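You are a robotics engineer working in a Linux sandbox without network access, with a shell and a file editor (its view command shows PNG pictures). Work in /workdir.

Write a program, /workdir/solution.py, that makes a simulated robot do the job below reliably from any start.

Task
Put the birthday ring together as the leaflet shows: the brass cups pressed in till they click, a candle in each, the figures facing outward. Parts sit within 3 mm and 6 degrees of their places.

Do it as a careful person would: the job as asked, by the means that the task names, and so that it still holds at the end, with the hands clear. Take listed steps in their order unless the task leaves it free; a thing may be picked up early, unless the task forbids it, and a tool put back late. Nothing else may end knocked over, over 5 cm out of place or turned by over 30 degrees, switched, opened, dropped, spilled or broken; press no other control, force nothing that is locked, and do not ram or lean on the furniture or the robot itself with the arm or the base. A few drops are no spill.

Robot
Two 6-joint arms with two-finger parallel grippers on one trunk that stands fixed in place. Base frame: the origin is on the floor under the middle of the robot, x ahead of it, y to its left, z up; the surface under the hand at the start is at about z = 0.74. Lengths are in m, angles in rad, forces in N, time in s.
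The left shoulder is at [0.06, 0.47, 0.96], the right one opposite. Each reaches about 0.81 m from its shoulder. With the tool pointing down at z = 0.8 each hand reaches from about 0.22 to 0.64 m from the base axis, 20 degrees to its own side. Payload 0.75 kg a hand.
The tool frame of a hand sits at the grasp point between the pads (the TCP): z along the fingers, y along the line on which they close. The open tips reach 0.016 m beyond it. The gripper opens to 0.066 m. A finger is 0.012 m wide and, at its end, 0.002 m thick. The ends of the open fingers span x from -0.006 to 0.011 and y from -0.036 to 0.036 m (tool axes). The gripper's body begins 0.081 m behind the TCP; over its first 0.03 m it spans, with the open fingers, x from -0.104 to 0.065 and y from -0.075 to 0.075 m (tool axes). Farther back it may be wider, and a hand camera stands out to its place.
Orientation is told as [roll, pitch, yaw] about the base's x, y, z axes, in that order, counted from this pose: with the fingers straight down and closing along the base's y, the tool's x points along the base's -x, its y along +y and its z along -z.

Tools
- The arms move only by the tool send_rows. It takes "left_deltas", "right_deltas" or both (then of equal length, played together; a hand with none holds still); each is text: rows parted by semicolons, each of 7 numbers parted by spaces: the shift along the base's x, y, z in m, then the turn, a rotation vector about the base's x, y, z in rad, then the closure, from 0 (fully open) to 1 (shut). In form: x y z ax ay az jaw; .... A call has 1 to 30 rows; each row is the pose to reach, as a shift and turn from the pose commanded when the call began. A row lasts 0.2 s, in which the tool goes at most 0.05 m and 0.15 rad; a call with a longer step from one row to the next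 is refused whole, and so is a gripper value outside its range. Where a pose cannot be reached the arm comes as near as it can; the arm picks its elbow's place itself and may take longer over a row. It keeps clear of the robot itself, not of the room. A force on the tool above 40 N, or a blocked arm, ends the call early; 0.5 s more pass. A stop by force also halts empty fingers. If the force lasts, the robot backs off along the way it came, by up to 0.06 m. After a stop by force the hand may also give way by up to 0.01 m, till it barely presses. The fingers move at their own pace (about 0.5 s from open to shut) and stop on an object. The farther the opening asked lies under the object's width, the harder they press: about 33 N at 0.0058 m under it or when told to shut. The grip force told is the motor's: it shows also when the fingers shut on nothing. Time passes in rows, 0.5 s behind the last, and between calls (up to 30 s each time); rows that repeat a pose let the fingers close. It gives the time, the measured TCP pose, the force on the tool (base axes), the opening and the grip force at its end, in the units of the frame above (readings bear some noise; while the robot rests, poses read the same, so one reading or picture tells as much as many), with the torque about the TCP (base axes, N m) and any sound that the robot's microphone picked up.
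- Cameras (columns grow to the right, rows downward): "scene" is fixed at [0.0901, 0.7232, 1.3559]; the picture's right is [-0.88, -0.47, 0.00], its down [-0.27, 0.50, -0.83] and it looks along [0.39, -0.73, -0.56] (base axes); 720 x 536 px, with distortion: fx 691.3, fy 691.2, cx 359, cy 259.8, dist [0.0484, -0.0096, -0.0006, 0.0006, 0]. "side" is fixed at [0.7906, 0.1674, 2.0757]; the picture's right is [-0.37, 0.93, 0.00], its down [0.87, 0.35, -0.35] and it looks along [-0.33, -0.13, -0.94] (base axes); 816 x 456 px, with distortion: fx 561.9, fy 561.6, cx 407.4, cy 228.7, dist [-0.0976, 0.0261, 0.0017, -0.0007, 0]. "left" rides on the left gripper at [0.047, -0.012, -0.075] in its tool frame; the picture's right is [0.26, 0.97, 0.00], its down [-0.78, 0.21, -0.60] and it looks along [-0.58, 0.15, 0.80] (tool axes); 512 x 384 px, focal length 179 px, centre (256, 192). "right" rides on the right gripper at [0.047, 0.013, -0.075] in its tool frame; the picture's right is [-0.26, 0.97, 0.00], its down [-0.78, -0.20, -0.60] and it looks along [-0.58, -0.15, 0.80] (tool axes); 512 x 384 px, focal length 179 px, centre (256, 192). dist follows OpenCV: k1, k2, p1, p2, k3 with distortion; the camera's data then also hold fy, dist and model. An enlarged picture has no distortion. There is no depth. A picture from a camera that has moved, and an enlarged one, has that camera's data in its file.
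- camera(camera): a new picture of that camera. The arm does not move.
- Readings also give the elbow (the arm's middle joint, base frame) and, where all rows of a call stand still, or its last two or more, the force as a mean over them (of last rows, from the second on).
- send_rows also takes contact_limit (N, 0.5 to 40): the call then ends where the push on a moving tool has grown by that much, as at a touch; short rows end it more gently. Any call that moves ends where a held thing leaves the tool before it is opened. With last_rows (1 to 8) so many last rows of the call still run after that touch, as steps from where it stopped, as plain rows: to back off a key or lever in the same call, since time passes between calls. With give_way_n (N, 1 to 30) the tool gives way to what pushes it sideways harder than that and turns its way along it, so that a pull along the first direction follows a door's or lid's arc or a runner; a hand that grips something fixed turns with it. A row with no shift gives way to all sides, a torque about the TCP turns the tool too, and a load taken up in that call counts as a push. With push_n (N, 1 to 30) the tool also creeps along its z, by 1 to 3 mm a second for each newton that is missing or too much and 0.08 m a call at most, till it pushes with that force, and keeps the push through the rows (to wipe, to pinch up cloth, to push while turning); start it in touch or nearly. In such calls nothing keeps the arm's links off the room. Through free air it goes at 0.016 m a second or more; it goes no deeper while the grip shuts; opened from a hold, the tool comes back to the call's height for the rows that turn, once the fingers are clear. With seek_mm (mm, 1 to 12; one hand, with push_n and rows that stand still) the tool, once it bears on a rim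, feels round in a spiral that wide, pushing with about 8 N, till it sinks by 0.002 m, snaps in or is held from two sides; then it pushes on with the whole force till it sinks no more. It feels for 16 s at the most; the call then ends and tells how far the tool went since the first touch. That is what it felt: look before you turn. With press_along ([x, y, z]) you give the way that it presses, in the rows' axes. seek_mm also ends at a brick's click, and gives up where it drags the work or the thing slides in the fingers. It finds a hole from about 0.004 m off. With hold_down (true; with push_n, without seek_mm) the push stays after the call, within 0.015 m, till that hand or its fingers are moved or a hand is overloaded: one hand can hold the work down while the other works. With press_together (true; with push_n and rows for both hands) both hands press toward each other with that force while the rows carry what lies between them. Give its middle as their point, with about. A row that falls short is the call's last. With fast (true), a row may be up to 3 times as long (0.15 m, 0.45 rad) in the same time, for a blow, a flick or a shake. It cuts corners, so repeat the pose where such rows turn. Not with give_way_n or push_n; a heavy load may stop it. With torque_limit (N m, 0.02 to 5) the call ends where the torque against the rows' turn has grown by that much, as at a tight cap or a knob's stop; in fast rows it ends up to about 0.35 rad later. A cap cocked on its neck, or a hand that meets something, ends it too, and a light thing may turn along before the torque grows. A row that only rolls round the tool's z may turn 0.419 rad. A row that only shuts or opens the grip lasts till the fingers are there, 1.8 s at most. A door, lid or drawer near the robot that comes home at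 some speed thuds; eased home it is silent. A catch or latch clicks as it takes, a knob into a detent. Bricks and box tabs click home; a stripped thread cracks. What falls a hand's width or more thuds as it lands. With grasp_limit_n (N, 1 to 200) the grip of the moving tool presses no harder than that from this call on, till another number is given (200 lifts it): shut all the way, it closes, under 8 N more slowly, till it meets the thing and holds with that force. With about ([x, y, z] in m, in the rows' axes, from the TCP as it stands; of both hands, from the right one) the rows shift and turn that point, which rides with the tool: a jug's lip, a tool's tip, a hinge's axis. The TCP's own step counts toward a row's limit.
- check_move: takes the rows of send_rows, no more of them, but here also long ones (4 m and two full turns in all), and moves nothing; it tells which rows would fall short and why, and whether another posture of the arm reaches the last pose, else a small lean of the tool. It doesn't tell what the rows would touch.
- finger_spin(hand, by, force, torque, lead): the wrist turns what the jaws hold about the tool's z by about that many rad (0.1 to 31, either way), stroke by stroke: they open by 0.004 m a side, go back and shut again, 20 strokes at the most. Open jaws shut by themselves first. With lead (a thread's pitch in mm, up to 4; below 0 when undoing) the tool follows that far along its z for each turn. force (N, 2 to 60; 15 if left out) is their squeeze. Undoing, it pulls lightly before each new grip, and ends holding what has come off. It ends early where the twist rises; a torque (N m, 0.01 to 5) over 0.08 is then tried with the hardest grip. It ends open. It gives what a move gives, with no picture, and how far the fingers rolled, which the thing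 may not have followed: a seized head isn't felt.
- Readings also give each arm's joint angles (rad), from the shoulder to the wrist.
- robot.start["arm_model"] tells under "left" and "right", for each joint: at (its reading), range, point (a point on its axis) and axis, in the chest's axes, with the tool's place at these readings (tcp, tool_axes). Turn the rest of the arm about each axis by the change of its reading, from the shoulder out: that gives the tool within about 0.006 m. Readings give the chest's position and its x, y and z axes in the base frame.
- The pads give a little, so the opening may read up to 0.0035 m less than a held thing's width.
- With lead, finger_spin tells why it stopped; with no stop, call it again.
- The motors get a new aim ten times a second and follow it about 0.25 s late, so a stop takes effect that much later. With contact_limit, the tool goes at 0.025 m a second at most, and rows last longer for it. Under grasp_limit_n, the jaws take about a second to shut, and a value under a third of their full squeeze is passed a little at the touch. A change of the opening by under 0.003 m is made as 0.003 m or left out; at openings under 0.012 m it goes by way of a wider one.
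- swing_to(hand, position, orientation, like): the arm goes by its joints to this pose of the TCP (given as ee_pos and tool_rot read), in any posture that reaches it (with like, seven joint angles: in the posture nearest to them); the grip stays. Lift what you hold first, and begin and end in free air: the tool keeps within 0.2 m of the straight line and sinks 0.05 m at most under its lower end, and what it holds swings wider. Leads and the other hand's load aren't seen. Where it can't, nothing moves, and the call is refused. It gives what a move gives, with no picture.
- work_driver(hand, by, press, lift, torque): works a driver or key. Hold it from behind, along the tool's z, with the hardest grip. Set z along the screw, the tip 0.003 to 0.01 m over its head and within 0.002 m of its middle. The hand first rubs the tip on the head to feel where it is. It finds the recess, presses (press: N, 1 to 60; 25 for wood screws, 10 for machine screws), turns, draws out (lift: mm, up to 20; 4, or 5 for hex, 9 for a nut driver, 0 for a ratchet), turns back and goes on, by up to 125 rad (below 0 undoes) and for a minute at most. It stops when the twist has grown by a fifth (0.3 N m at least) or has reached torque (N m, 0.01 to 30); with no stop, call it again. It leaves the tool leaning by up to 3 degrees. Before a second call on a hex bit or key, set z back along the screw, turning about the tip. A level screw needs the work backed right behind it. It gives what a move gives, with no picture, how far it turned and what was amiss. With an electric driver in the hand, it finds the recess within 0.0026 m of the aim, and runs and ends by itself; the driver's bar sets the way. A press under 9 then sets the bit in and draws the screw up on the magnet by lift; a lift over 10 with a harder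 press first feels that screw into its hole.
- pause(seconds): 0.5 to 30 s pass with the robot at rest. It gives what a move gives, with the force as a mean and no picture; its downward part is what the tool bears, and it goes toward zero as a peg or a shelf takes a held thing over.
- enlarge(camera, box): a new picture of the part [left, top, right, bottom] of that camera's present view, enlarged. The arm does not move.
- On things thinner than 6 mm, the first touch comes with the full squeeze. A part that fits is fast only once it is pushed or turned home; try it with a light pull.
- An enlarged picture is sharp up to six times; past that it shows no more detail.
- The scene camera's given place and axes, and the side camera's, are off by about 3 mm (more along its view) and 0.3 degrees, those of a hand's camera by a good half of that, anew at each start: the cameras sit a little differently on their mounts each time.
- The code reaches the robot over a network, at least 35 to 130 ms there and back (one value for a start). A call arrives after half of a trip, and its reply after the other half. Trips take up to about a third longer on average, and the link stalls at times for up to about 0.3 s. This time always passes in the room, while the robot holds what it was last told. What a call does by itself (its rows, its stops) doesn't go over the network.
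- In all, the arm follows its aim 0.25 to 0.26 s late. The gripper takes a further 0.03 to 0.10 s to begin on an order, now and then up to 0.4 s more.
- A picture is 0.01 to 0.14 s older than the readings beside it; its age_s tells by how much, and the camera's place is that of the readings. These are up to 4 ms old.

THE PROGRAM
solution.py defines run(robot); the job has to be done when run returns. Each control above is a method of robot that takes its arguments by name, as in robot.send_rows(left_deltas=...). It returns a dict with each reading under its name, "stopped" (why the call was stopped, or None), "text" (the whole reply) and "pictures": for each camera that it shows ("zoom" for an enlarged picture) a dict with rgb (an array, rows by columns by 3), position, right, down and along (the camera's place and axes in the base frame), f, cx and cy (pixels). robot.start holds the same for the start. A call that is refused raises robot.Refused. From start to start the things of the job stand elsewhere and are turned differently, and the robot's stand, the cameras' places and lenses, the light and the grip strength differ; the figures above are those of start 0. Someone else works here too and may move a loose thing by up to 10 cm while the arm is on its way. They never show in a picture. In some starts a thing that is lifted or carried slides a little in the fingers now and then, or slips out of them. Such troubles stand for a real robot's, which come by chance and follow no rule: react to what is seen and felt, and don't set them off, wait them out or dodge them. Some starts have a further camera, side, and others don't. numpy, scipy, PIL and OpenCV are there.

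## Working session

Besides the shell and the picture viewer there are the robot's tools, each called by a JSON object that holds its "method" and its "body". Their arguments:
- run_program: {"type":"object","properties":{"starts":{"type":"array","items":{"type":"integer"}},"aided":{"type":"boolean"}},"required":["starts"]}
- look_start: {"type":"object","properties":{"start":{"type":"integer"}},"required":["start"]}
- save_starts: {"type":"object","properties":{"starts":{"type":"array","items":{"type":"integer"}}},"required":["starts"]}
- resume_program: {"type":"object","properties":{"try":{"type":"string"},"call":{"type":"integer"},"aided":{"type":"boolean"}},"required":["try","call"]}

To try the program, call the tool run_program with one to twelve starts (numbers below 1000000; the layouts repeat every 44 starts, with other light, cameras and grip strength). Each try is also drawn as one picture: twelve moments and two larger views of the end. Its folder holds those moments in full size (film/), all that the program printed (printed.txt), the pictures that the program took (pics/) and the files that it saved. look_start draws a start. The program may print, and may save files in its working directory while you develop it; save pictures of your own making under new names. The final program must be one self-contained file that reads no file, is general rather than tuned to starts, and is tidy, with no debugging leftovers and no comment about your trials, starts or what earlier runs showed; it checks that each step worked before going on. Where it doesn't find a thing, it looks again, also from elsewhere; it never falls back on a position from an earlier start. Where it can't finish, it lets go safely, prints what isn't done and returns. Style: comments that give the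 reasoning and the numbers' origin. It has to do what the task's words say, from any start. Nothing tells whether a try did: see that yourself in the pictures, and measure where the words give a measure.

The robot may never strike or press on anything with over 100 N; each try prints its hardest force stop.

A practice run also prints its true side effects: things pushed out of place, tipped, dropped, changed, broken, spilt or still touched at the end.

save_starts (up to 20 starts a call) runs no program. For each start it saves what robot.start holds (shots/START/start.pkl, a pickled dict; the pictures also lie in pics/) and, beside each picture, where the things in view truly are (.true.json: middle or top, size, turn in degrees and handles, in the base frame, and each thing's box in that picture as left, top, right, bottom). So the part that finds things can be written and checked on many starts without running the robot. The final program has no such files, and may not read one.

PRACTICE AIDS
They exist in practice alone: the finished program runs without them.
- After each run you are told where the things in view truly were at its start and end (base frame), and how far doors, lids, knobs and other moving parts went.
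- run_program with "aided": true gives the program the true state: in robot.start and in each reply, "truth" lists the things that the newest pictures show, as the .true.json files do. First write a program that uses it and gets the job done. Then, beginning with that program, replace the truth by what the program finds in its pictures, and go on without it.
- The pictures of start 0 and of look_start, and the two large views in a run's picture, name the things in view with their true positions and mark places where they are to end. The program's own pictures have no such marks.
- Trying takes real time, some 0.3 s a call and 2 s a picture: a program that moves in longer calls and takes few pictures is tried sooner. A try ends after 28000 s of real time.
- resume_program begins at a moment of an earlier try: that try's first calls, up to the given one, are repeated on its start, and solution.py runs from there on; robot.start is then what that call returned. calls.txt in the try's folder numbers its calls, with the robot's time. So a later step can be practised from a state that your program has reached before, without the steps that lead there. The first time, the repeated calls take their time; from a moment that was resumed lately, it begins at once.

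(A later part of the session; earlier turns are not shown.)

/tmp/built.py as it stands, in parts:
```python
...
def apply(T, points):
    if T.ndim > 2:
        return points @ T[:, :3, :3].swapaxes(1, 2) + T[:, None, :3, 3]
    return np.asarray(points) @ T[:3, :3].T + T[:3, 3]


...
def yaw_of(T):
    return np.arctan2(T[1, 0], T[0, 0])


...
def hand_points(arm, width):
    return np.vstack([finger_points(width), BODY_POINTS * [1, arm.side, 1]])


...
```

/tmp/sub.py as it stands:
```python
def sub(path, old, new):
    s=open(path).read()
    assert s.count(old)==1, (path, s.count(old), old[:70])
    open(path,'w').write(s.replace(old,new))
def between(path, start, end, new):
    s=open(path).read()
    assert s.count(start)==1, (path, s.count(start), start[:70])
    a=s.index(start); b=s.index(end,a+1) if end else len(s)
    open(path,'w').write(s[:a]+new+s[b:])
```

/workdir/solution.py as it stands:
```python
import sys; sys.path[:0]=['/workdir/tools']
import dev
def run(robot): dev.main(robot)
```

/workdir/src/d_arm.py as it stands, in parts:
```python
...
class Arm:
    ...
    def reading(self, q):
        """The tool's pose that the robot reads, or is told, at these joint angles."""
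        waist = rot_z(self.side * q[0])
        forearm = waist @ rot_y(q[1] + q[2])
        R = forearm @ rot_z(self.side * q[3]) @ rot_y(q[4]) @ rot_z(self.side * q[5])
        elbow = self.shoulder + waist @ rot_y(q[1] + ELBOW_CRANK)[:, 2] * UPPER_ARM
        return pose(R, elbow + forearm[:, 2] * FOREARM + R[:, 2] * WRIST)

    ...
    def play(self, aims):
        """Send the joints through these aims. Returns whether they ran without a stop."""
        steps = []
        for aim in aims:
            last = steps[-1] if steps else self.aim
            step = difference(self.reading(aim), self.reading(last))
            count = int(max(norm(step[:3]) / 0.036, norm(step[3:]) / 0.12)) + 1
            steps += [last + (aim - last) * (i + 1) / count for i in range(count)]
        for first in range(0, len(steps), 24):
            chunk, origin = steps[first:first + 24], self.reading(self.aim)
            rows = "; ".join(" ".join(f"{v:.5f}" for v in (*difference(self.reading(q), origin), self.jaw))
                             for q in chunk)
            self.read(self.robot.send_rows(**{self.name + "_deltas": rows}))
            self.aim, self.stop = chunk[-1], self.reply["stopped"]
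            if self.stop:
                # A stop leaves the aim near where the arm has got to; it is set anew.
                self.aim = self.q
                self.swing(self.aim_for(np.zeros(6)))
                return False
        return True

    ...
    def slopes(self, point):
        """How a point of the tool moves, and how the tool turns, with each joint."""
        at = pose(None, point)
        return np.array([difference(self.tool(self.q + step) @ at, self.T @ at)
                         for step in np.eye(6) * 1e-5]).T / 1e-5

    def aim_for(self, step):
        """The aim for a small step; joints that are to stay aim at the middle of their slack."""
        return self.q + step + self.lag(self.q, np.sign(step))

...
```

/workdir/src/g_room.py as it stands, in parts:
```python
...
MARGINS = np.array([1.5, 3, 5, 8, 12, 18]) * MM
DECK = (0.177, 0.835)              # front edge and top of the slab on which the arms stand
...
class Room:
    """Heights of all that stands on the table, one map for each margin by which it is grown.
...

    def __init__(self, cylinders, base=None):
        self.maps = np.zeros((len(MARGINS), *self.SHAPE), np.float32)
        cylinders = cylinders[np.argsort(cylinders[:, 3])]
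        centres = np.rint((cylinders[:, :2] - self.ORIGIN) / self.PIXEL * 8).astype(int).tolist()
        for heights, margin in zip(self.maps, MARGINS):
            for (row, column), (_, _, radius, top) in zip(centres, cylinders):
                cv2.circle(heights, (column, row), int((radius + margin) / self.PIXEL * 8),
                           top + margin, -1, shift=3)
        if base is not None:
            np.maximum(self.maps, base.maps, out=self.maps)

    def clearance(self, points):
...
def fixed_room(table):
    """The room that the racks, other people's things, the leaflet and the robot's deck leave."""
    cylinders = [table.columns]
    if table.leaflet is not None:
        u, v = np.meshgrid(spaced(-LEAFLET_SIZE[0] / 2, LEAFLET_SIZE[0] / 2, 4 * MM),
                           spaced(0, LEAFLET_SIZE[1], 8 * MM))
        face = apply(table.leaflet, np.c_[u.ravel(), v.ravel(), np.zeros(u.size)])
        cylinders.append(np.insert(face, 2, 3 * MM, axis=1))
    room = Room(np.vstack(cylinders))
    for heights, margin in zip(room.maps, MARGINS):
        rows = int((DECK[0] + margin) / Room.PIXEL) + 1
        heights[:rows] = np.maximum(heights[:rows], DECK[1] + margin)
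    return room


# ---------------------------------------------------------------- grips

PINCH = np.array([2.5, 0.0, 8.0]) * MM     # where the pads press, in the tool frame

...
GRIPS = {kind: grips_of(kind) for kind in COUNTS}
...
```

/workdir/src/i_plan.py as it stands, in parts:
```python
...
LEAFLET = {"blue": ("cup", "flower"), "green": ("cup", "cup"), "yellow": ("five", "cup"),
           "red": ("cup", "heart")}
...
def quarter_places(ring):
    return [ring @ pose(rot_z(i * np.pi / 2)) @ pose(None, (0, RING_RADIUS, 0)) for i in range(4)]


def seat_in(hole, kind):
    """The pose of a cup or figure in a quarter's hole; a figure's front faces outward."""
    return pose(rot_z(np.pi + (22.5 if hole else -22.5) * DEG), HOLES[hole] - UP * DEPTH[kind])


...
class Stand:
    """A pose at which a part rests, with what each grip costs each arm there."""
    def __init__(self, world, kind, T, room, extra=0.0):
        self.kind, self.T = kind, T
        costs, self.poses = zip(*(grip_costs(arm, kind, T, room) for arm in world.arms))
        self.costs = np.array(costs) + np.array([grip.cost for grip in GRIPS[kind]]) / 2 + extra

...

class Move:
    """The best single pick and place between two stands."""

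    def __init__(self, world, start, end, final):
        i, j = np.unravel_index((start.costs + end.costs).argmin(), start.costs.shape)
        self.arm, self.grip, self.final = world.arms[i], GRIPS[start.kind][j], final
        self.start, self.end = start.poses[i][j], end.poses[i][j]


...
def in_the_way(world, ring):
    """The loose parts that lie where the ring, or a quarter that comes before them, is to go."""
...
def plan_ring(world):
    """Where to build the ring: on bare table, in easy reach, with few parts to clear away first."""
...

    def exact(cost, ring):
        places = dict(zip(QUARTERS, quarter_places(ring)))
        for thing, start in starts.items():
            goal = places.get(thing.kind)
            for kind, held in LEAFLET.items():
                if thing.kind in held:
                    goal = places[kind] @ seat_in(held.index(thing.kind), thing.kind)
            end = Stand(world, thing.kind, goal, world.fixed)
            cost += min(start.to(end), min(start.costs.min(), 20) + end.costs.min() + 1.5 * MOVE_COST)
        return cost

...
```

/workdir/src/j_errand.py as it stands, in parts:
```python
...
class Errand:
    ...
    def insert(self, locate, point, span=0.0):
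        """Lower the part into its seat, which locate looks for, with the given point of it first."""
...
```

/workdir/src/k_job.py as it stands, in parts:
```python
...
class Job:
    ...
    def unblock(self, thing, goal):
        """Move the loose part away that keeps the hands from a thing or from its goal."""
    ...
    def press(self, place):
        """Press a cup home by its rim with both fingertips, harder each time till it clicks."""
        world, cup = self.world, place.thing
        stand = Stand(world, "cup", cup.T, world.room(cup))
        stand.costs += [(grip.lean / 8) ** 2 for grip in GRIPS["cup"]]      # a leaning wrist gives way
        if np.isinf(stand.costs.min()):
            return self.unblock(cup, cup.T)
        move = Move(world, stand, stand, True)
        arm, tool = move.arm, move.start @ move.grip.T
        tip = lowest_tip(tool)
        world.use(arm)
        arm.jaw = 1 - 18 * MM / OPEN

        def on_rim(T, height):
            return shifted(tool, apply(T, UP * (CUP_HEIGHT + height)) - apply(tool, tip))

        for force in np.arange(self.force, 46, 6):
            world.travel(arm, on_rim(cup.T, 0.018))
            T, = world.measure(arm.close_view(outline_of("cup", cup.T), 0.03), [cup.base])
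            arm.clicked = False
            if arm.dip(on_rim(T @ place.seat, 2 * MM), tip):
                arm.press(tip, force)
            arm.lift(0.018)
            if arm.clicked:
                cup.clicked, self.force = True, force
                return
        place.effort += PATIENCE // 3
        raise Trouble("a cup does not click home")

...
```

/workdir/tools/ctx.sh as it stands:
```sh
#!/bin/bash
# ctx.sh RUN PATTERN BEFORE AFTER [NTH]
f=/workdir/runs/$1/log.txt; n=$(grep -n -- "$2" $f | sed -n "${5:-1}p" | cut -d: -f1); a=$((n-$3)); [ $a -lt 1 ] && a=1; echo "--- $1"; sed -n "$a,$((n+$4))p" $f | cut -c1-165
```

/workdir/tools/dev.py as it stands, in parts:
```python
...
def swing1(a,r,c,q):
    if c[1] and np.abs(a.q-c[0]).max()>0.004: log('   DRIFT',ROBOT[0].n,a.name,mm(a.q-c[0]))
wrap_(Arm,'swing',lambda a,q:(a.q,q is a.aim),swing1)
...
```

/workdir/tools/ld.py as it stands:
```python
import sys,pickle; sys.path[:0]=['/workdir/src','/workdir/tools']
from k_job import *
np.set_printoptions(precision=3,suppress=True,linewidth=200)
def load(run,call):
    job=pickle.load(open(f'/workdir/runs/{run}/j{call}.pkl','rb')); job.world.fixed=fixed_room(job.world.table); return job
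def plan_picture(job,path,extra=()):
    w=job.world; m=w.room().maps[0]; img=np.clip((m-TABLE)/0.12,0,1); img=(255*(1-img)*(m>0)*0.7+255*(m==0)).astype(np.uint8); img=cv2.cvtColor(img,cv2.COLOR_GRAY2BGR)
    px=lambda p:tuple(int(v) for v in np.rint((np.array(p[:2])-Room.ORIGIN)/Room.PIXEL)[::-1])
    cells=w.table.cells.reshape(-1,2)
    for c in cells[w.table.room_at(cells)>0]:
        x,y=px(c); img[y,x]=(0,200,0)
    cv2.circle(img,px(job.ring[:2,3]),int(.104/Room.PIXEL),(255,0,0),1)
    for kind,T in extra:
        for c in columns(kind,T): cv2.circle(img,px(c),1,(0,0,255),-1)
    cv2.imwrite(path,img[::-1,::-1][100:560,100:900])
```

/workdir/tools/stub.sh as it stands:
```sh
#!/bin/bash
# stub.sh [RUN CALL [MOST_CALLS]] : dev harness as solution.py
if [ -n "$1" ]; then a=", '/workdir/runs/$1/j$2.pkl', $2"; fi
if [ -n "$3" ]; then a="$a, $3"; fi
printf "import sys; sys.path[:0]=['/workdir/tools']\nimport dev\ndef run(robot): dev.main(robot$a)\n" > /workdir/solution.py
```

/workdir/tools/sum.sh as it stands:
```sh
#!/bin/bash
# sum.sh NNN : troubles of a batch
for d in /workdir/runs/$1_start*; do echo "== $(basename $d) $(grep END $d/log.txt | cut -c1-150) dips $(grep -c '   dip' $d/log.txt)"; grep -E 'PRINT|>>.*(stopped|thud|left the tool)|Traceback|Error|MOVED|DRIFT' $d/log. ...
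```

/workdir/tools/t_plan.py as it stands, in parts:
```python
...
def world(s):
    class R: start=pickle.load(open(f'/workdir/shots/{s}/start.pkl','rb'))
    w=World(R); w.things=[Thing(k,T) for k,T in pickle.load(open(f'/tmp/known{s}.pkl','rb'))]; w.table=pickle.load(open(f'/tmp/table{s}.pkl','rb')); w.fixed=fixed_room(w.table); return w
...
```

```bash
cd /workdir && grep -E '^(26[4-9]|27[0-8]) ' runs/035_start8/plays.txt | cut -c1-170; tools/ctx.sh 035_start8 'DRIFT 300' 22 -14;  grep -E '^(32[6-9]|33[0-9]) ' runs/035_start9/plays.txt | cut -c1-170
```

```text
264 r follow 6 q [1231  622 1526  -95  854   55] aim-q [ -1 -44 -14   7   1  -9] tcp [242.4  -6.9 805.2] F [-0.1, -2.0, -9.2] w 39.1
267 r follow 6 q [1207  673 1424  -21 1022  -52] aim-q [-2 -5 -5  1 -4  2] tcp [241.1 -11.8 805.1] F [-1.9, -6.4, 4.1] w 18.1
269 r follow 5 q [1207  689 1421  -22  985  -44] aim-q [ -1  -6 -13  -2   0   2] tcp [243.1  -6.6 797.5] F [-4.1, -11.6, 4.3] w 18.1
270 r nudge 1 q [1205  688 1426  -20  983  -48] aim-q [-1 -5 -1 -4  2  4] tcp [243.5  -7.8 796.9] F [0.6, 2.4, 3.6] w 18.1
271 r nudge 1 q [1205  688 1428  -20  982  -48] aim-q [ 3 -5 -1 -4  3 -1] tcp [243.1  -8.5 796.3] F [1.1, 3.4, 4.8] w 18.1
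272 r dip 2 q [1205  703 1427  -21  981  -47] aim-q [ 0 -3 -6  2  1 -1] tcp [242.6 -10.1 789.4] F [0.1, -0.4, 4.7] w 18.1
273 r press 10 q [1205  710 1427  -19  980  -49] aim-q [  0 -13  -7  -1   1   1] tcp [242.1 -10.8 785.7] F [1.9, 2.1, 26.9] w 18.1
274 r follow 5 q [1205  710 1430  -19 1008  -49] aim-q [  0 -78 -24   2  15   1] tcp [239.5 -17.1 785.2] F [5.4, 16.9, -4.0] w 18.1
276 r follow 26 q [  40 -416 1990  -18 1593  -21] aim-q [ 55 -43 -78  -4  35  58] tcp [ 283.5 -462.7 1054.3] F [11.2, 2.4, 3.4] w 18.1
--- 035_start8
   sink 2 calls, to seat 7.4 went [ 0.9  1.9 -6.7  4.6 -1.9 -0.3] F [-2.6, -7.7, 14.5]
   fit o47 green 0.97/185 [ 0.4  0.2 -0.  -0.  -0.   4. ] cup 1.00/125 [-0.   0.1  0.3  5.  -6.1 -1.1]
  misfit a cup in the green quarter 0.8 mm 1.3 deg
STEP call 265 t 409 a cup in the green quarter ring [308.3  44. ] 62
   fit o48 green 0.98/246 [ 0.9  0.4  0.  -0.2  0.9 -7.6]
   dip 4 calls [ 0.5 -0.3 -1.7  3.2  0.7 -2.2] F [0.1, -0.4, 4.7]
    >> 273 send_rows right hand out of reach, approached as far as the arm can: row 5 (row 5: the arm would meet the robot's body; short by 0.006 m and 0.017 rad)
   press 32.0 clicked False [-0.6 -0.9 -3.8 -5.   3.8  0.1]
    >> 274 send_rows heard: snap
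326 r set_jaw 1 q [1196  781 1324   -1 1016  -42] aim-q [  0 -27  -5   0  -1   0] tcp [251.    3.2 778.6] F [-1.5, -1.5, -0.3] w 38.800000000000004
327 r follow 5 q [1196  743 1310    1 1073  -43] aim-q [  0 -53  -6  -3  -1   2] tcp [250.7   3.2 801.9] F [0.5, 2.0, -8.4] w 38.800000000000004
330 r follow 2 q [1201  735 1305  -13 1076  -32] aim-q [  4 -47 -16  -4   4   7] tcp [251.5   5.2 807.2] F [2.2, 3.1, -8.4] w 17.9
332 r follow 5 q [1201  754 1310  -17 1037  -26] aim-q [ 1 -6 -1 -1 -3  2] tcp [253.2   7.9 796. ] F [0.4, 3.7, 4.5] w 17.9
333 r dip 2 q [1201  768 1313  -15 1032  -25] aim-q [ 1 -1 -9 -2  5 -1] tcp [252.3   5.6 787.9] F [-5.1, -12.6, 5.7] w 17.9
334 r press 10 q [1201  771 1312  -18 1030  -23] aim-q [ 0 -8 -5  2  2  0] tcp [252.8   5.7 786.5] F [-1.7, -4.9, 25.2] w 17.9
335 r follow 5 q [1201  767 1319  -16 1059  -23] aim-q [  0 -77 -26  -2  14   1] tcp [249.7  -1.2 786.8] F [5.6, 15.7, -4.6] w 17.9
339 r follow 45 q [ 198 1016  960  587  609 2153] aim-q [ -1  -3 -19   4  -8  -5] tcp [ 707.3 -281.8  792.7] F [-20.9, -3.3, 5.5] w 38.800000000000004
```

```bash
cd /workdir && grep -h -A1 '>>' runs/03[0-5]_start*/log.txt | grep -v '^--' | grep -A1 '>>' | grep -v 'heard: snap' | grep -A1 '>>' | grep -v '^--' | sed -E 's/>> [0-9]+//; s/[0-9.]+/N/g' | cut -c1-150 | sort | uniq -c | sort -rn | head -20; cat > /tmp/t.py <<'E'
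import sys; sys.path.insert(0,'/workdir/tools')
from ld import *
for run,call,q,f in(('035_start8',265,[1205,710,1427,-19,980,-49],32),('035_start9',0,[1201,771,1312,-18,1030,-23],32)):
    import glob
    job=load(run,call or 64); arm=job.world.arms[0]; arm.q=np.array(q)/1000
    for force in (0,20,26,32,44):
        step=arm.slopes(TIPS[0])[:3].T@(-UP*force)/STIFFNESS
        aim=arm.aim_for(step*[0,1,0,0,0,0])-step*[0,1,0,0,0,0]+step
        P=apply(arm.reading(aim),hand_points(arm,.018))
        d=np.hypot(np.maximum(P[:,0]-DECK[0],0),np.maximum(P[:,2]-DECK[1],0))
        print(run,force,arm.reading(aim)[:3,3],'gap to deck',d.min().round(4),P[d.argmin()])
E
python3 /tmp/t.py; grep -B1 -A1 'out of reach' runs/035_start9/log.txt | cut -c1-200
```

```text
      2      send_rows right hand out of reach, approached as far as the arm can: row N (row N: the arm would meet the robot's body; short by N m and N rad)
      1 PRINT Looking again, since the yellow quarter slipped out of the fingersN
      1 PRINT Looking again, since the green quarter slipped out of the fingersN
      1    press N clicked True [ N  N -N -N -N -N]
      1    press N clicked True [ N  N -N  N   N   N ]
      1    press N clicked False [-N -N -N -N   N  N]
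      1      send_rows stopped in row N (right hand): the held thing left the tool; the commanded pose is now the measured one
      1      send_rows stopped in row N (right hand): the force on the tool passed its limit at N N (the readings are from after the stop); the commanded pose
      1      send_rows stopped in row N (left hand): the held thing left the tool; the commanded pose is now the measured one
035_start8 0 [0.244 0.001 0.802] gap to deck 0.0281 [ 0.201 -0.019  0.85 ]
035_start8 20 [ 0.239 -0.013  0.771] gap to deck 0.0152 [0.175 0.038 0.85 ]
035_start8 26 [ 0.238 -0.016  0.764] gap to deck 0.0085 [0.175 0.036 0.844]
035_start8 32 [ 0.237 -0.019  0.758] gap to deck 0.0019 [0.174 0.034 0.837]
035_start8 44 [ 0.235 -0.026  0.746] gap to deck 0.0 [ 0.176 -0.014  0.827]
035_start9 0 [0.253 0.019 0.802] gap to deck 0.0354 [ 0.209 -0.     0.85 ]
035_start9 20 [0.248 0.005 0.767] gap to deck 0.0124 [0.178 0.035 0.847]
035_start9 26 [0.247 0.001 0.761] gap to deck 0.0055 [0.177 0.033 0.84 ]
035_start9 32 [ 0.246 -0.002  0.754] gap to deck 0.0 [0.176 0.005 0.835]
035_start9 44 [ 0.243 -0.009  0.741] gap to deck 0.0 [0.177 0.008 0.821]
   dip 2 calls [ 0.3 -0.4 -2.   1.7  0.2 -4.7] F [-5.1, -12.6, 5.7]
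    >> 334 send_rows right hand out of reach, approached as far as the arm can: row 5 (row 5: the arm would meet the robot's body; short by 0.01 m and 0.017 rad)
    >> 334 send_rows heard: snap
```

```bash
cd /workdir && python3 - <<'E'
import sys; sys.path.insert(0,'tools')
from sub import *
sub('src/g_room.py','''    def __init__(self, cylinders, base=None):
        self.maps = np.zeros((len(MARGINS), *self.SHAPE), np.float32)
''','''    def __init__(self, cylinders=np.zeros((0, 4)), base=None, deck=DECK[1]):
        self.maps = np.zeros((len(MARGINS), *self.SHAPE), np.float32)
''')
sub('src/g_room.py','''                           top + margin, -1, shift=3)
        if base''','''                           top + margin, -1, shift=3)
            rows = int((DECK[0] + margin) / self.PIXEL) + 1
            heights[:rows] = np.maximum(heights[:rows], deck + margin)
        if base''')
between('src/g_room.py','''    room = Room(np.vstack(cylinders))''','''

# ---------------------------------------------------------------- grips''','''    return Room(np.vstack(cylinders))
''')
sub('src/i_plan.py','''class Move:''','''def pressing_room(room):
    """To press, the soft arm aims up to 6 cm under the cup, and the robot will not aim into its deck."""
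    return Room(base=room, deck=DECK[1] + 0.06)


def pressing_stand(world, T, room):
    """What it costs to press on a cup in each of its grips' poses; a leaning wrist gives way."""
    return Stand(world, "cup", T, room, np.array([(grip.lean / 8) ** 2 for grip in GRIPS["cup"]]))


class Move:''')
sub('src/i_plan.py','''
    def exact(cost, ring):
        places = dict(zip(QUARTERS, quarter_places(ring)))
''','''    room = pressing_room(world.fixed)

    def exact(cost, ring):
        places = dict(zip(QUARTERS, quarter_places(ring)))
        for kind, held in LEAFLET.items():
            for hole in np.flatnonzero(np.array(held) == "cup"):
                cost += min(pressing_stand(world, places[kind] @ seat_in(hole, "cup"), room).costs.min(), 20)
''')
sub('src/k_job.py','''        stand = Stand(world, "cup", cup.T, world.room(cup))
        stand.costs += [(grip.lean / 8) ** 2 for grip in GRIPS["cup"]]      # a leaning wrist gives way
        if np.isinf(stand.costs.min()):
            return self.unblock(cup, cup.T)
''','''        for room in (pressing_room(world.room(cup)), world.room(cup)):
            stand = pressing_stand(world, cup.T, room)
            if np.isfinite(stand.costs.min()):
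                break
        else:
            return self.unblock(cup, cup.T)
''')
sub('src/d_arm.py','''            self.aim, self.stop = chunk[-1], self.reply["stopped"]
''','''            short = "out of reach" in self.reply["text"]
            self.aim, self.stop = chunk[-1], self.reply["stopped"] or "a row fell short" * short
''')
sub('tools/dev.py','np.abs(a.q-c[0]).max()>0.004','np.abs(a.q-c[0]).max()>0.021')
sub('tools/sum.sh','(stopped|','(stopped|out of reach|')
E
cat > /tmp/t.py <<'E'
import sys,time; sys.path.insert(0,'/workdir/tools')
from ld import *
for run in('035_start7','035_start8','035_start9','035_start11','032_start6','030_start3','030_start4','030_start5'):
    job=load(run,64); w=job.world; t=time.time(); ring=plan_ring(w); t=time.time()-t
    room=pressing_room(w.fixed); out=[]
    for r in(job.site,ring):
        places=dict(zip(QUARTERS,quarter_places(r)))
        out.append((r[:2,3],round(yaw_of(r)/DEG),[round(pressing_stand(w,places[k]@seat_in(h,'cup'),room).costs.min(),1) for k,held in LEAFLET.items() for h in (0,1) if held[h]=='cup'],len(in_the_way(w,r))))
    print(run,round(t,1),*out[0],'->',*out[1])
E
python3 /tmp/t.py
```

```text
035_start7 14.7 [ 0.404 -0.088] 180 [np.float64(0.3), np.float64(0.5), np.float64(2.4), np.float64(0.8), np.float64(0.3)] 2 -> [ 0.404 -0.088] 180 [np.float64(0.3), np.float64(0.5), np.float64(2.4), np.float64(0.8), np.float64(0.3)] 2
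035_start8 17.0 [0.308 0.044] 60 [np.float64(0.4), np.float64(1.4), np.float64(0.3), np.float64(0.4), np.float64(0.3)] 3 -> [0.308 0.044] 60 [np.float64(0.4), np.float64(1.4), np.float64(0.3), np.float64(0.4), np.float64(0.3)] 3
035_start9 16.4 [ 0.332 -0.016] -120 [np.float64(0.3), np.float64(0.6), np.float64(0.3), np.float64(0.7), np.float64(0.3)] 2 -> [ 0.332 -0.016] -120 [np.float64(0.3), np.float64(0.6), np.float64(0.3), np.float64(0.7), np.float64(0.3)] 2
035_start11 17.7 [ 0.356 -0.004] 90 [np.float64(0.3), np.float64(0.3), np.float64(0.3), np.float64(1.6), np.float64(0.3)] 0 -> [ 0.356 -0.004] 90 [np.float64(0.3), np.float64(0.3), np.float64(0.3), np.float64(1.6), np.float64(0.3)] 0
032_start6 17.7 [ 0.308 -0.016] -30 [np.float64(0.3), np.float64(0.4), np.float64(5.1), np.float64(0.3), np.float64(0.3)] 2 -> [0.32  0.032] -120 [np.float64(0.3), np.float64(0.3), np.float64(0.3), np.float64(1.8), np.float64(0.4)] 1
030_start3 14.8 [ 0.356 -0.052] 0 [np.float64(0.7), np.float64(0.3), np.float64(0.3), np.float64(0.3), np.float64(0.3)] 2 -> [ 0.356 -0.052] 0 [np.float64(0.7), np.float64(0.3), np.float64(0.3), np.float64(0.3), np.float64(0.3)] 2
030_start4 15.9 [ 0.356 -0.016] -150 [np.float64(0.3), np.float64(3.3), np.float64(0.3), np.float64(0.3), np.float64(0.3)] 1 -> [ 0.356 -0.016] -150 [np.float64(0.3), np.float64(3.3), np.float64(0.3), np.float64(0.3), np.float64(0.3)] 1
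030_start5 16.6 [0.344 0.044] 90 [np.float64(0.3), np.float64(0.3), np.float64(0.3), np.float64(0.3), np.float64(0.3)] 2 -> [0.344 0.044] 90 [np.float64(0.3), np.float64(0.3), np.float64(0.3), np.float64(0.3), np.float64(0.3)] 2
```

```bash
cd /workdir; tools/stub.sh
```

```text
(no output)
```

{"method": "run_program", "body": {"starts": [10,11,12,13,14,15,16,17], "aided": true}}

```text
start 10: the program ran to its end; ended at 1932 s after 1207 calls; force stops 0; side effects: none; picture: runs/036_start10/film.png
truly, at the start (base frame, m): ring quarter middle [0.518, 0.095, 0.749], turned -62.0 degrees; ring quarter middle [0.534, 0.281, 0.749], turned 5.0 degrees; ring quarter middle [0.342, 0.025, 0.749], turned 150.0 degrees; ring quarter middle [0.372, 0.257, 0.749], turned -57.0 degrees; birthday candle middle [0.559, -0.135, 0.785], turned -175.0 degrees; birthday candle middle [0.562, -0.174, 0.785], turned -175.0 degrees; birthday candle middle [0.566, -0.212, 0.785], turned -175.0 degrees; birthday candle middle [0.569, -0.251, 0.785], turned -175.0 degrees; birthday candle middle [0.573, -0.29, 0.785], turned -175.0 degrees; heart figure middle [0.722, -0.274, 0.764], turned 148.0 degrees; flower figure middle [0.39, -0.278, 0.749], turned -83.0 degrees; five figure middle [0.362, -0.141, 0.771], turned 3.0 degrees; brass candle cup middle [0.486, -0.064, 0.752], turned 70.0 degrees; brass candle cup middle [0.287, -0.144, 0.752], turned 169.0 degrees; brass candle cup middle [0.33, -0.284, 0.752], turned 152.0 degrees; brass candle cup middle [0.252, -0.273, 0.752], turned 73.0 degrees
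truly, at the end (base frame, m): ring quarter middle [0.43, -0.024, 0.749], turned -119.0 degrees; ring quarter middle [0.404, 0.078, 0.749], turned -31.0 degrees; ring quarter middle [0.303, 0.052, 0.749], turned 61.0 degrees; ring quarter middle [0.33, -0.051, 0.749], turned 149.0 degrees; birthday candle middle [0.417, -0.053, 0.798], turned -178.0 degrees; birthday candle middle [0.432, 0.064, 0.798], turned -92.0 degrees; birthday candle middle [0.378, 0.096, 0.798], turned -91.0 degrees; birthday candle middle [0.286, 0.026, 0.798], turned 174.0 degrees; birthday candle middle [0.302, -0.037, 0.798], turned -134.0 degrees; heart figure middle [0.722, -0.274, 0.764], turned 148.0 degrees; flower figure middle [0.448, 0.002, 0.775], turned 83.0 degrees; five figure middle [0.317, 0.08, 0.778], turned -142.0 degrees; brass candle cup middle [0.417, -0.053, 0.761], turned -167.0 degrees; brass candle cup middle [0.432, 0.064, 0.761], turned -67.0 degrees; brass candle cup middle [0.302, -0.037, 0.761], turned -143.0 degrees; brass candle cup middle [0.286, 0.025, 0.761], turned -165.0 degrees
undone 1

start 11: the program ran to its end; ended at 866 s after 569 calls; force stops 0; side effects: none; picture: runs/036_start11/film.png
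truly, at the start (base frame, m): ring quarter middle [0.46, -0.073, 0.749], turned -10.0 degrees; ring quarter middle [0.502, 0.21, 0.749], turned -75.0 degrees; ring quarter middle [0.273, 0.176, 0.749], turned -74.0 degrees; ring quarter middle [0.374, 0.106, 0.749], turned -91.0 degrees; birthday candle middle [0.525, -0.204, 0.785], turned 180.0 degrees; birthday candle middle [0.525, -0.243, 0.785], turned 180.0 degrees; birthday candle middle [0.525, -0.282, 0.785], turned 180.0 degrees; birthday candle middle [0.525, -0.321, 0.785], turned 180.0 degrees; birthday candle middle [0.525, -0.36, 0.785], turned 180.0 degrees; heart figure middle [0.467, -0.332, 0.764], turned 97.0 degrees; flower figure middle [0.307, -0.124, 0.768], turned -14.0 degrees; five figure middle [0.233, -0.195, 0.771], turned -76.0 degrees; brass candle cup middle [0.369, -0.22, 0.752], turned 5.0 degrees; brass candle cup middle [0.298, -0.176, 0.752], turned -177.0 degrees; brass candle cup middle [0.472, -0.243, 0.752], turned -43.0 degrees; brass candle cup middle [0.452, -0.148, 0.752], turned -88.0 degrees
truly, at the end (base frame, m): ring quarter middle [0.285, -0.004, 0.749], turned 89.0 degrees; ring quarter middle [0.358, -0.079, 0.749], turned 179.0 degrees; ring quarter middle [0.433, -0.006, 0.749], turned -91.0 degrees; ring quarter middle [0.361, 0.069, 0.749], turned -1.0 degrees; birthday candle middle [0.284, 0.027, 0.798], turned 155.0 degrees; birthday candle middle [0.326, -0.081, 0.798], turned 141.0 degrees; birthday candle middle [0.389, -0.082, 0.798], turned 141.0 degrees; birthday candle middle [0.437, 0.026, 0.798], turned -73.0 degrees; birthday candle middle [0.393, 0.071, 0.798], turned -144.0 degrees; heart figure middle [0.33, 0.072, 0.771], turned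 -159.0 degrees; flower figure middle [0.283, -0.036, 0.775], turned -68.0 degrees; five figure middle [0.435, -0.037, 0.778], turned 66.0 degrees; brass candle cup middle [0.389, -0.082, 0.761], turned 50.0 degrees; brass candle cup middle [0.284, 0.027, 0.761], turned -172.0 degrees; brass candle cup middle [0.436, 0.025, 0.761], turned 42.0 degrees; brass candle cup middle [0.326, -0.081, 0.761], turned -82.0 degrees
undone 0

start 12: the program ran to its end; ended at 1142 s after 747 calls; force stops 0; side effects: none; picture: runs/036_start12/film.png
truly, at the start (base frame, m): ring quarter middle [0.528, 0.057, 0.749], turned 179.0 degrees; ring quarter middle [0.544, 0.19, 0.749], turned -82.0 degrees; ring quarter middle [0.318, 0.266, 0.749], turned -90.0 degrees; ring quarter middle [0.416, 0.246, 0.749], turned -94.0 degrees; birthday candle middle [0.576, -0.063, 0.785], turned 174.0 degrees; birthday candle middle [0.572, -0.102, 0.785], turned 174.0 degrees; birthday candle middle [0.568, -0.14, 0.785], turned 174.0 degrees; birthday candle middle [0.564, -0.179, 0.785], turned 174.0 degrees; birthday candle middle [0.56, -0.218, 0.785], turned 174.0 degrees; heart figure middle [0.32, -0.265, 0.764], turned 137.0 degrees; flower figure middle [0.351, -0.152, 0.768], turned 48.0 degrees; five figure middle [0.413, 0.043, 0.771], turned 60.0 degrees; brass candle cup middle [0.274, -0.19, 0.752], turned 54.0 degrees; brass candle cup middle [0.274, -0.081, 0.752], turned -29.0 degrees; brass candle cup middle [0.363, -0.094, 0.752], turned 108.0 degrees; brass candle cup middle [0.496, -0.061, 0.752], turned -55.0 degrees
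truly, at the end (base frame, m): ring quarter middle [0.357, -0.041, 0.749], turned -178.0 degrees; ring quarter middle [0.431, 0.035, 0.749], turned -90.0 degrees; ring quarter middle [0.356, 0.107, 0.749], turned 2.0 degrees; ring quarter middle [0.282, 0.031, 0.749], turned 90.0 degrees; birthday candle middle [0.326, -0.045, 0.798], turned -29.0 degrees; birthday candle middle [0.434, 0.004, 0.798], turned -72.0 degrees; birthday candle middle [0.434, 0.067, 0.798], turned -147.0 degrees; birthday candle middle [0.325, 0.108, 0.798], turned 151.0 degrees; birthday candle middle [0.28, 0.062, 0.798], turned -146.0 degrees; heart figure middle [0.28, -0.001, 0.771], turned -67.0 degrees; flower figure middle [0.389, -0.042, 0.775], turned 24.0 degrees; five figure middle [0.388, 0.11, 0.778], turned 160.0 degrees; brass candle cup middle [0.324, 0.108, 0.761], turned -91.0 degrees; brass candle cup middle [0.326, -0.045, 0.761], turned -31.0 degrees; brass candle cup middle [0.434, 0.067, 0.761], turned -32.0 degrees; brass candle cup middle [0.434, 0.004, 0.761], turned -55.0 degrees
undone 0

start 13: the program ran to its end; ended at 969 s after 638 calls; force stops 0; side effects: none; picture: runs/036_start13/film.png
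truly, at the start (base frame, m): ring quarter middle [0.579, 0.114, 0.749], turned 104.0 degrees; ring quarter middle [0.445, 0.025, 0.749], turned 125.0 degrees; ring quarter middle [0.36, 0.299, 0.749], turned -92.0 degrees; ring quarter middle [0.5, 0.348, 0.749], turned -95.0 degrees; birthday candle middle [0.605, -0.118, 0.785], turned 177.0 degrees; birthday candle middle [0.603, -0.157, 0.785], turned 177.0 degrees; birthday candle middle [0.602, -0.196, 0.785], turned 177.0 degrees; birthday candle middle [0.6, -0.235, 0.785], turned 177.0 degrees; birthday candle middle [0.598, -0.274, 0.785], turned 177.0 degrees; heart figure middle [0.376, -0.265, 0.764], turned -151.0 degrees; flower figure middle [0.444, -0.234, 0.768], turned 112.0 degrees; five figure middle [0.382, -0.19, 0.771], turned 74.0 degrees; brass candle cup middle [0.434, -0.294, 0.752], turned -131.0 degrees; brass candle cup middle [0.453, -0.084, 0.752], turned -174.0 degrees; brass candle cup middle [0.33, 0.038, 0.752], turned -81.0 degrees; brass candle cup middle [0.384, -0.1, 0.752], turned -110.0 degrees
truly, at the end (base frame, m): ring quarter middle [0.335, 0.044, 0.749], turned 90.0 degrees; ring quarter middle [0.409, -0.029, 0.749], turned -179.0 degrees; ring quarter middle [0.483, 0.046, 0.749], turned -90.0 degrees; ring quarter middle [0.409, 0.119, 0.749], turned 1.0 degrees; birthday candle middle [0.332, 0.076, 0.798], turned -132.0 degrees; birthday candle middle [0.377, -0.032, 0.798], turned -175.0 degrees; birthday candle middle [0.44, -0.03, 0.798], turned 127.0 degrees; birthday candle middle [0.485, 0.078, 0.798], turned -100.0 degrees; birthday candle middle [0.44, 0.122, 0.798], turned -87.0 degrees; heart figure middle [0.377, 0.121, 0.771], turned 24.0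 degrees; flower figure middle [0.332, 0.013, 0.775], turned 112.0 degrees; five figure middle [0.485, 0.015, 0.778], turned 67.0 degrees; brass candle cup middle [0.485, 0.078, 0.761], turned 166.0 degrees; brass candle cup middle [0.377, -0.032, 0.761], turned 165.0 degrees; brass candle cup middle [0.44, -0.031, 0.761], turned -148.0 degrees; brass candle cup middle [0.332, 0.076, 0.761], turned 75.0 degrees
undone 0

start 14: the program ran to its end; ended at 895 s after 620 calls; force stops 1, the hardest at 40 N; side effects: none; picture: runs/036_start14/film.png
truly, at the start (base frame, m): ring quarter middle [0.561, 0.022, 0.749], turned -3.0 degrees; ring quarter middle [0.586, 0.234, 0.749], turned 102.0 degrees; ring quarter middle [0.36, 0.163, 0.749], turned -121.0 degrees; ring quarter middle [0.485, 0.254, 0.749], turned -86.0 degrees; birthday candle middle [0.585, -0.115, 0.785], turned -168.0 degrees; birthday candle middle [0.593, -0.153, 0.785], turned -168.0 degrees; birthday candle middle [0.601, -0.191, 0.785], turned -168.0 degrees; birthday candle middle [0.61, -0.23, 0.785], turned -168.0 degrees; birthday candle middle [0.618, -0.268, 0.785], turned -168.0 degrees; heart figure middle [0.335, -0.087, 0.764], turned 87.0 degrees; flower figure middle [0.444, -0.038, 0.768], turned -165.0 degrees; five figure middle [0.434, -0.225, 0.771], turned -43.0 degrees; brass candle cup middle [0.459, -0.284, 0.752], turned -75.0 degrees; brass candle cup middle [0.391, -0.312, 0.752], turned -17.0 degrees; brass candle cup middle [0.563, 0.117, 0.752], turned -138.0 degrees; brass candle cup middle [0.34, -0.216, 0.752], turned 168.0 degrees
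truly, at the end (base frame, m): ring quarter middle [0.364, -0.003, 0.749], turned 30.0 degrees; ring quarter middle [0.336, -0.104, 0.749], turned 120.0 degrees; ring quarter middle [0.437, -0.131, 0.749], turned -150.0 degrees; ring quarter middle [0.465, -0.031, 0.749], turned -60.0 degrees; birthday candle middle [0.391, 0.014, 0.798], turned -55.0 degrees; birthday candle middle [0.318, -0.077, 0.798], turned 18.0 degrees; birthday candle middle [0.349, -0.132, 0.798], turned -103.0 degrees; birthday candle middle [0.466, -0.118, 0.798], turned -9.0 degrees; birthday candle middle [0.483, -0.057, 0.798], turned -130.0 degrees; heart figure middle [0.452, -0.002, 0.771], turned -37.0 degrees; flower figure middle [0.336, -0.017, 0.775], turned -128.0 degrees; five figure middle [0.411, -0.149, 0.778], turned 7.0 degrees; brass candle cup middle [0.466, -0.118, 0.761], turned -6.0 degrees; brass candle cup middle [0.35, -0.132, 0.761], turned 21.0 degrees; brass candle cup middle [0.39, 0.014, 0.761], turned -107.0 degrees; brass candle cup middle [0.318, -0.077, 0.761], turned 167.0 degrees
undone 0

start 15: the program ran to its end; ended at 1027 s after 653 calls; force stops 0; side effects: none; picture: runs/036_start15/film.png
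truly, at the start (base frame, m): ring quarter middle [0.382, 0.027, 0.749], turned 167.0 degrees; ring quarter middle [0.52, 0.282, 0.749], turned -28.0 degrees; ring quarter middle [0.373, 0.135, 0.749], turned -1.0 degrees; ring quarter middle [0.332, 0.255, 0.749], turned 0.0 degrees; birthday candle middle [0.54, -0.126, 0.785], turned -174.0 degrees; birthday candle middle [0.544, -0.165, 0.785], turned -174.0 degrees; birthday candle middle [0.548, -0.204, 0.785], turned -174.0 degrees; birthday candle middle [0.551, -0.243, 0.785], turned -174.0 degrees; birthday candle middle [0.555, -0.282, 0.785], turned -174.0 degrees; heart figure middle [0.385, -0.274, 0.764], turned -52.0 degrees; flower figure middle [0.568, -0.029, 0.768], turned -158.0 degrees; five figure middle [0.318, -0.132, 0.771], turned -6.0 degrees; brass candle cup middle [0.391, -0.155, 0.752], turned 87.0 degrees; brass candle cup middle [0.34, -0.21, 0.752], turned -62.0 degrees; brass candle cup middle [0.333, -0.065, 0.752], turned -13.0 degrees; brass candle cup middle [0.646, -0.2, 0.752], turned 69.0 degrees
truly, at the end (base frame, m): ring quarter middle [0.426, -0.039, 0.749], turned -118.0 degrees; ring quarter middle [0.397, 0.062, 0.749], turned -29.0 degrees; ring quarter middle [0.297, 0.033, 0.749], turned 62.0 degrees; ring quarter middle [0.327, -0.068, 0.749], turned 151.0 degrees; birthday candle middle [0.414, -0.068, 0.798], turned 145.0 degrees; birthday candle middle [0.426, 0.049, 0.798], turned -89.0 degrees; birthday candle middle [0.37, 0.08, 0.798], turned -76.0 degrees; birthday candle middle [0.28, 0.006, 0.798], turned 165.0 degrees; birthday candle middle [0.298, -0.055, 0.798], turned -123.0 degrees; heart figure middle [0.353, -0.085, 0.771], turned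 -6.0 degrees; flower figure middle [0.443, -0.012, 0.775], turned -96.0 degrees; five figure middle [0.31, 0.062, 0.778], turned -140.0 degrees; brass candle cup middle [0.414, -0.068, 0.761], turned 75.0 degrees; brass candle cup middle [0.28, 0.006, 0.761], turned -85.0 degrees; brass candle cup middle [0.37, 0.079, 0.761], turned -55.0 degrees; brass candle cup middle [0.298, -0.055, 0.761], turned -116.0 degrees
undone 0

start 16: the program ran to its end; ended at 1344 s after 852 calls; force stops 0; side effects: none; picture: runs/036_start16/film.png
truly, at the start (base frame, m): ring quarter middle [0.497, 0.093, 0.749], turned 168.0 degrees; ring quarter middle [0.605, 0.294, 0.749], turned 92.0 degrees; ring quarter middle [0.369, 0.278, 0.749], turned -93.0 degrees; ring quarter middle [0.489, 0.314, 0.749], turned -75.0 degrees; birthday candle middle [0.621, -0.106, 0.785], turned 175.0 degrees; birthday candle middle [0.617, -0.145, 0.785], turned 175.0 degrees; birthday candle middle [0.614, -0.184, 0.785], turned 175.0 degrees; birthday candle middle [0.611, -0.223, 0.785], turned 175.0 degrees; birthday candle middle [0.608, -0.262, 0.785], turned 175.0 degrees; heart figure middle [0.424, -0.008, 0.764], turned 151.0 degrees; flower figure middle [0.346, -0.19, 0.768], turned 134.0 degrees; five figure middle [0.534, -0.018, 0.771], turned 42.0 degrees; brass candle cup middle [0.356, 0.038, 0.752], turned 2.0 degrees; brass candle cup middle [0.483, 0.201, 0.752], turned -103.0 degrees; brass candle cup middle [0.406, -0.265, 0.752], turned 160.0 degrees; brass candle cup middle [0.308, -0.25, 0.752], turned 127.0 degrees
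truly, at the end (base frame, m): ring quarter middle [0.407, 0.066, 0.749], turned 0.0 degrees; ring quarter middle [0.334, -0.008, 0.749], turned 90.0 degrees; ring quarter middle [0.408, -0.082, 0.749], turned -180.0 degrees; ring quarter middle [0.482, -0.008, 0.749], turned -90.0 degrees; birthday candle middle [0.438, 0.069, 0.798], turned -167.0 degrees; birthday candle middle [0.332, 0.024, 0.798], turned -39.0 degrees; birthday candle middle [0.332, -0.04, 0.798], turned -26.0 degrees; birthday candle middle [0.44, -0.084, 0.798], turned 151.0 degrees; birthday candle middle [0.484, -0.04, 0.798], turned -162.0 degrees; heart figure middle [0.484, 0.023, 0.771], turned -67.0 degrees; flower figure middle [0.376, 0.068, 0.775], turned 23.0 degrees; five figure middle [0.377, -0.085, 0.778], turned -24.0 degrees; brass candle cup middle [0.331, 0.024, 0.761], turned 14.0 degrees; brass candle cup middle [0.484, -0.04, 0.761], turned 144.0 degrees; brass candle cup middle [0.44, -0.084, 0.761], turned -180.0 degrees; brass candle cup middle [0.331, -0.04, 0.761], turned 140.0 degrees
undone 0

start 17: the program ran to its end; ended at 1052 s after 728 calls; force stops 0; side effects: none; picture: runs/036_start17/film.png
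truly, at the start (base frame, m): ring quarter middle [0.444, -0.009, 0.749], turned -93.0 degrees; ring quarter middle [0.575, 0.181, 0.749], turned -84.0 degrees; ring quarter middle [0.295, 0.037, 0.749], turned 165.0 degrees; ring quarter middle [0.32, 0.17, 0.749], turned -154.0 degrees; birthday candle middle [0.533, -0.216, 0.785], turned 177.0 degrees; birthday candle middle [0.53, -0.254, 0.785], turned 177.0 degrees; birthday candle middle [0.528, -0.293, 0.785], turned 177.0 degrees; birthday candle middle [0.526, -0.332, 0.785], turned 177.0 degrees; birthday candle middle [0.524, -0.371, 0.785], turned 177.0 degrees; heart figure middle [0.345, -0.371, 0.764], turned -89.0 degrees; flower figure middle [0.284, -0.095, 0.768], turned -105.0 degrees; five figure middle [0.26, -0.302, 0.771], turned -127.0 degrees; brass candle cup middle [0.284, -0.153, 0.752], turned -51.0 degrees; brass candle cup middle [0.309, -0.3, 0.752], turned 129.0 degrees; brass candle cup middle [0.341, -0.128, 0.752], turned 45.0 degrees; brass candle cup middle [0.304, -0.209, 0.752], turned 75.0 degrees
truly, at the end (base frame, m): ring quarter middle [0.437, -0.015, 0.749], turned -117.0 degrees; ring quarter middle [0.405, 0.085, 0.749], turned -28.0 degrees; ring quarter middle [0.306, 0.054, 0.749], turned 63.0 degrees; ring quarter middle [0.338, -0.047, 0.749], turned 152.0 degrees; birthday candle middle [0.425, -0.045, 0.798], turned 155.0 degrees; birthday candle middle [0.434, 0.073, 0.798], turned -83.0 degrees; birthday candle middle [0.379, 0.102, 0.798], turned -54.0 degrees; birthday candle middle [0.29, 0.026, 0.798], turned 158.0 degrees; birthday candle middle [0.309, -0.034, 0.798], turned -131.0 degrees; heart figure middle [0.364, -0.064, 0.771], turned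 175.0 degrees; flower figure middle [0.453, 0.012, 0.775], turned 86.0 degrees; five figure middle [0.318, 0.082, 0.778], turned -140.0 degrees; brass candle cup middle [0.378, 0.102, 0.761], turned 88.0 degrees; brass candle cup middle [0.309, -0.034, 0.761], turned -129.0 degrees; brass candle cup middle [0.425, -0.045, 0.761], turned 142.0 degrees; brass candle cup middle [0.29, 0.027, 0.761], turned 100.0 degrees
undone 0
```

```bash
cd /workdir; tools/sum.sh 036 16
```

```text
== 036_start10 END 1207 t 1932.3 cpu 141 ['a heart in the red quarter'] dips 23
     10  no hand can bring the heart to its place.
== 036_start11 END 569 t 866.1 cpu 53 [] dips 24
== 036_start12 END 747 t 1142.4 cpu 57 [] dips 33
      1  the red quarter does not go in.
== 036_start13 END 638 t 969.2 cpu 55 [] dips 27
      1 MOVED 67 brass candle cup [0.34, 0.137, 0.753] tilt 2 from belief 101 mm
      1  the cup is not where it was.
== 036_start14 END 620 t 895.1 cpu 54 [] dips 24
      1     >> 406 send_rows stopped in row 8 (right hand): the force on the tool passed its limit at 40 N (the readings are from after th
== 036_start15 END 653 t 1027.1 cpu 56 [] dips 30
== 036_start16 END 852 t 1344.1 cpu 83 [] dips 27
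      3  no hand can bring the five to its place.
== 036_start17 END 728 t 1052.0 cpu 56 [] dips 33
      1  the red quarter does not go in.
      1 MOVED 292 brass candle cup [0.38, -0.176, 0.753] tilt 3 from belief 59 mm
      1  the cup is not where it was.
```

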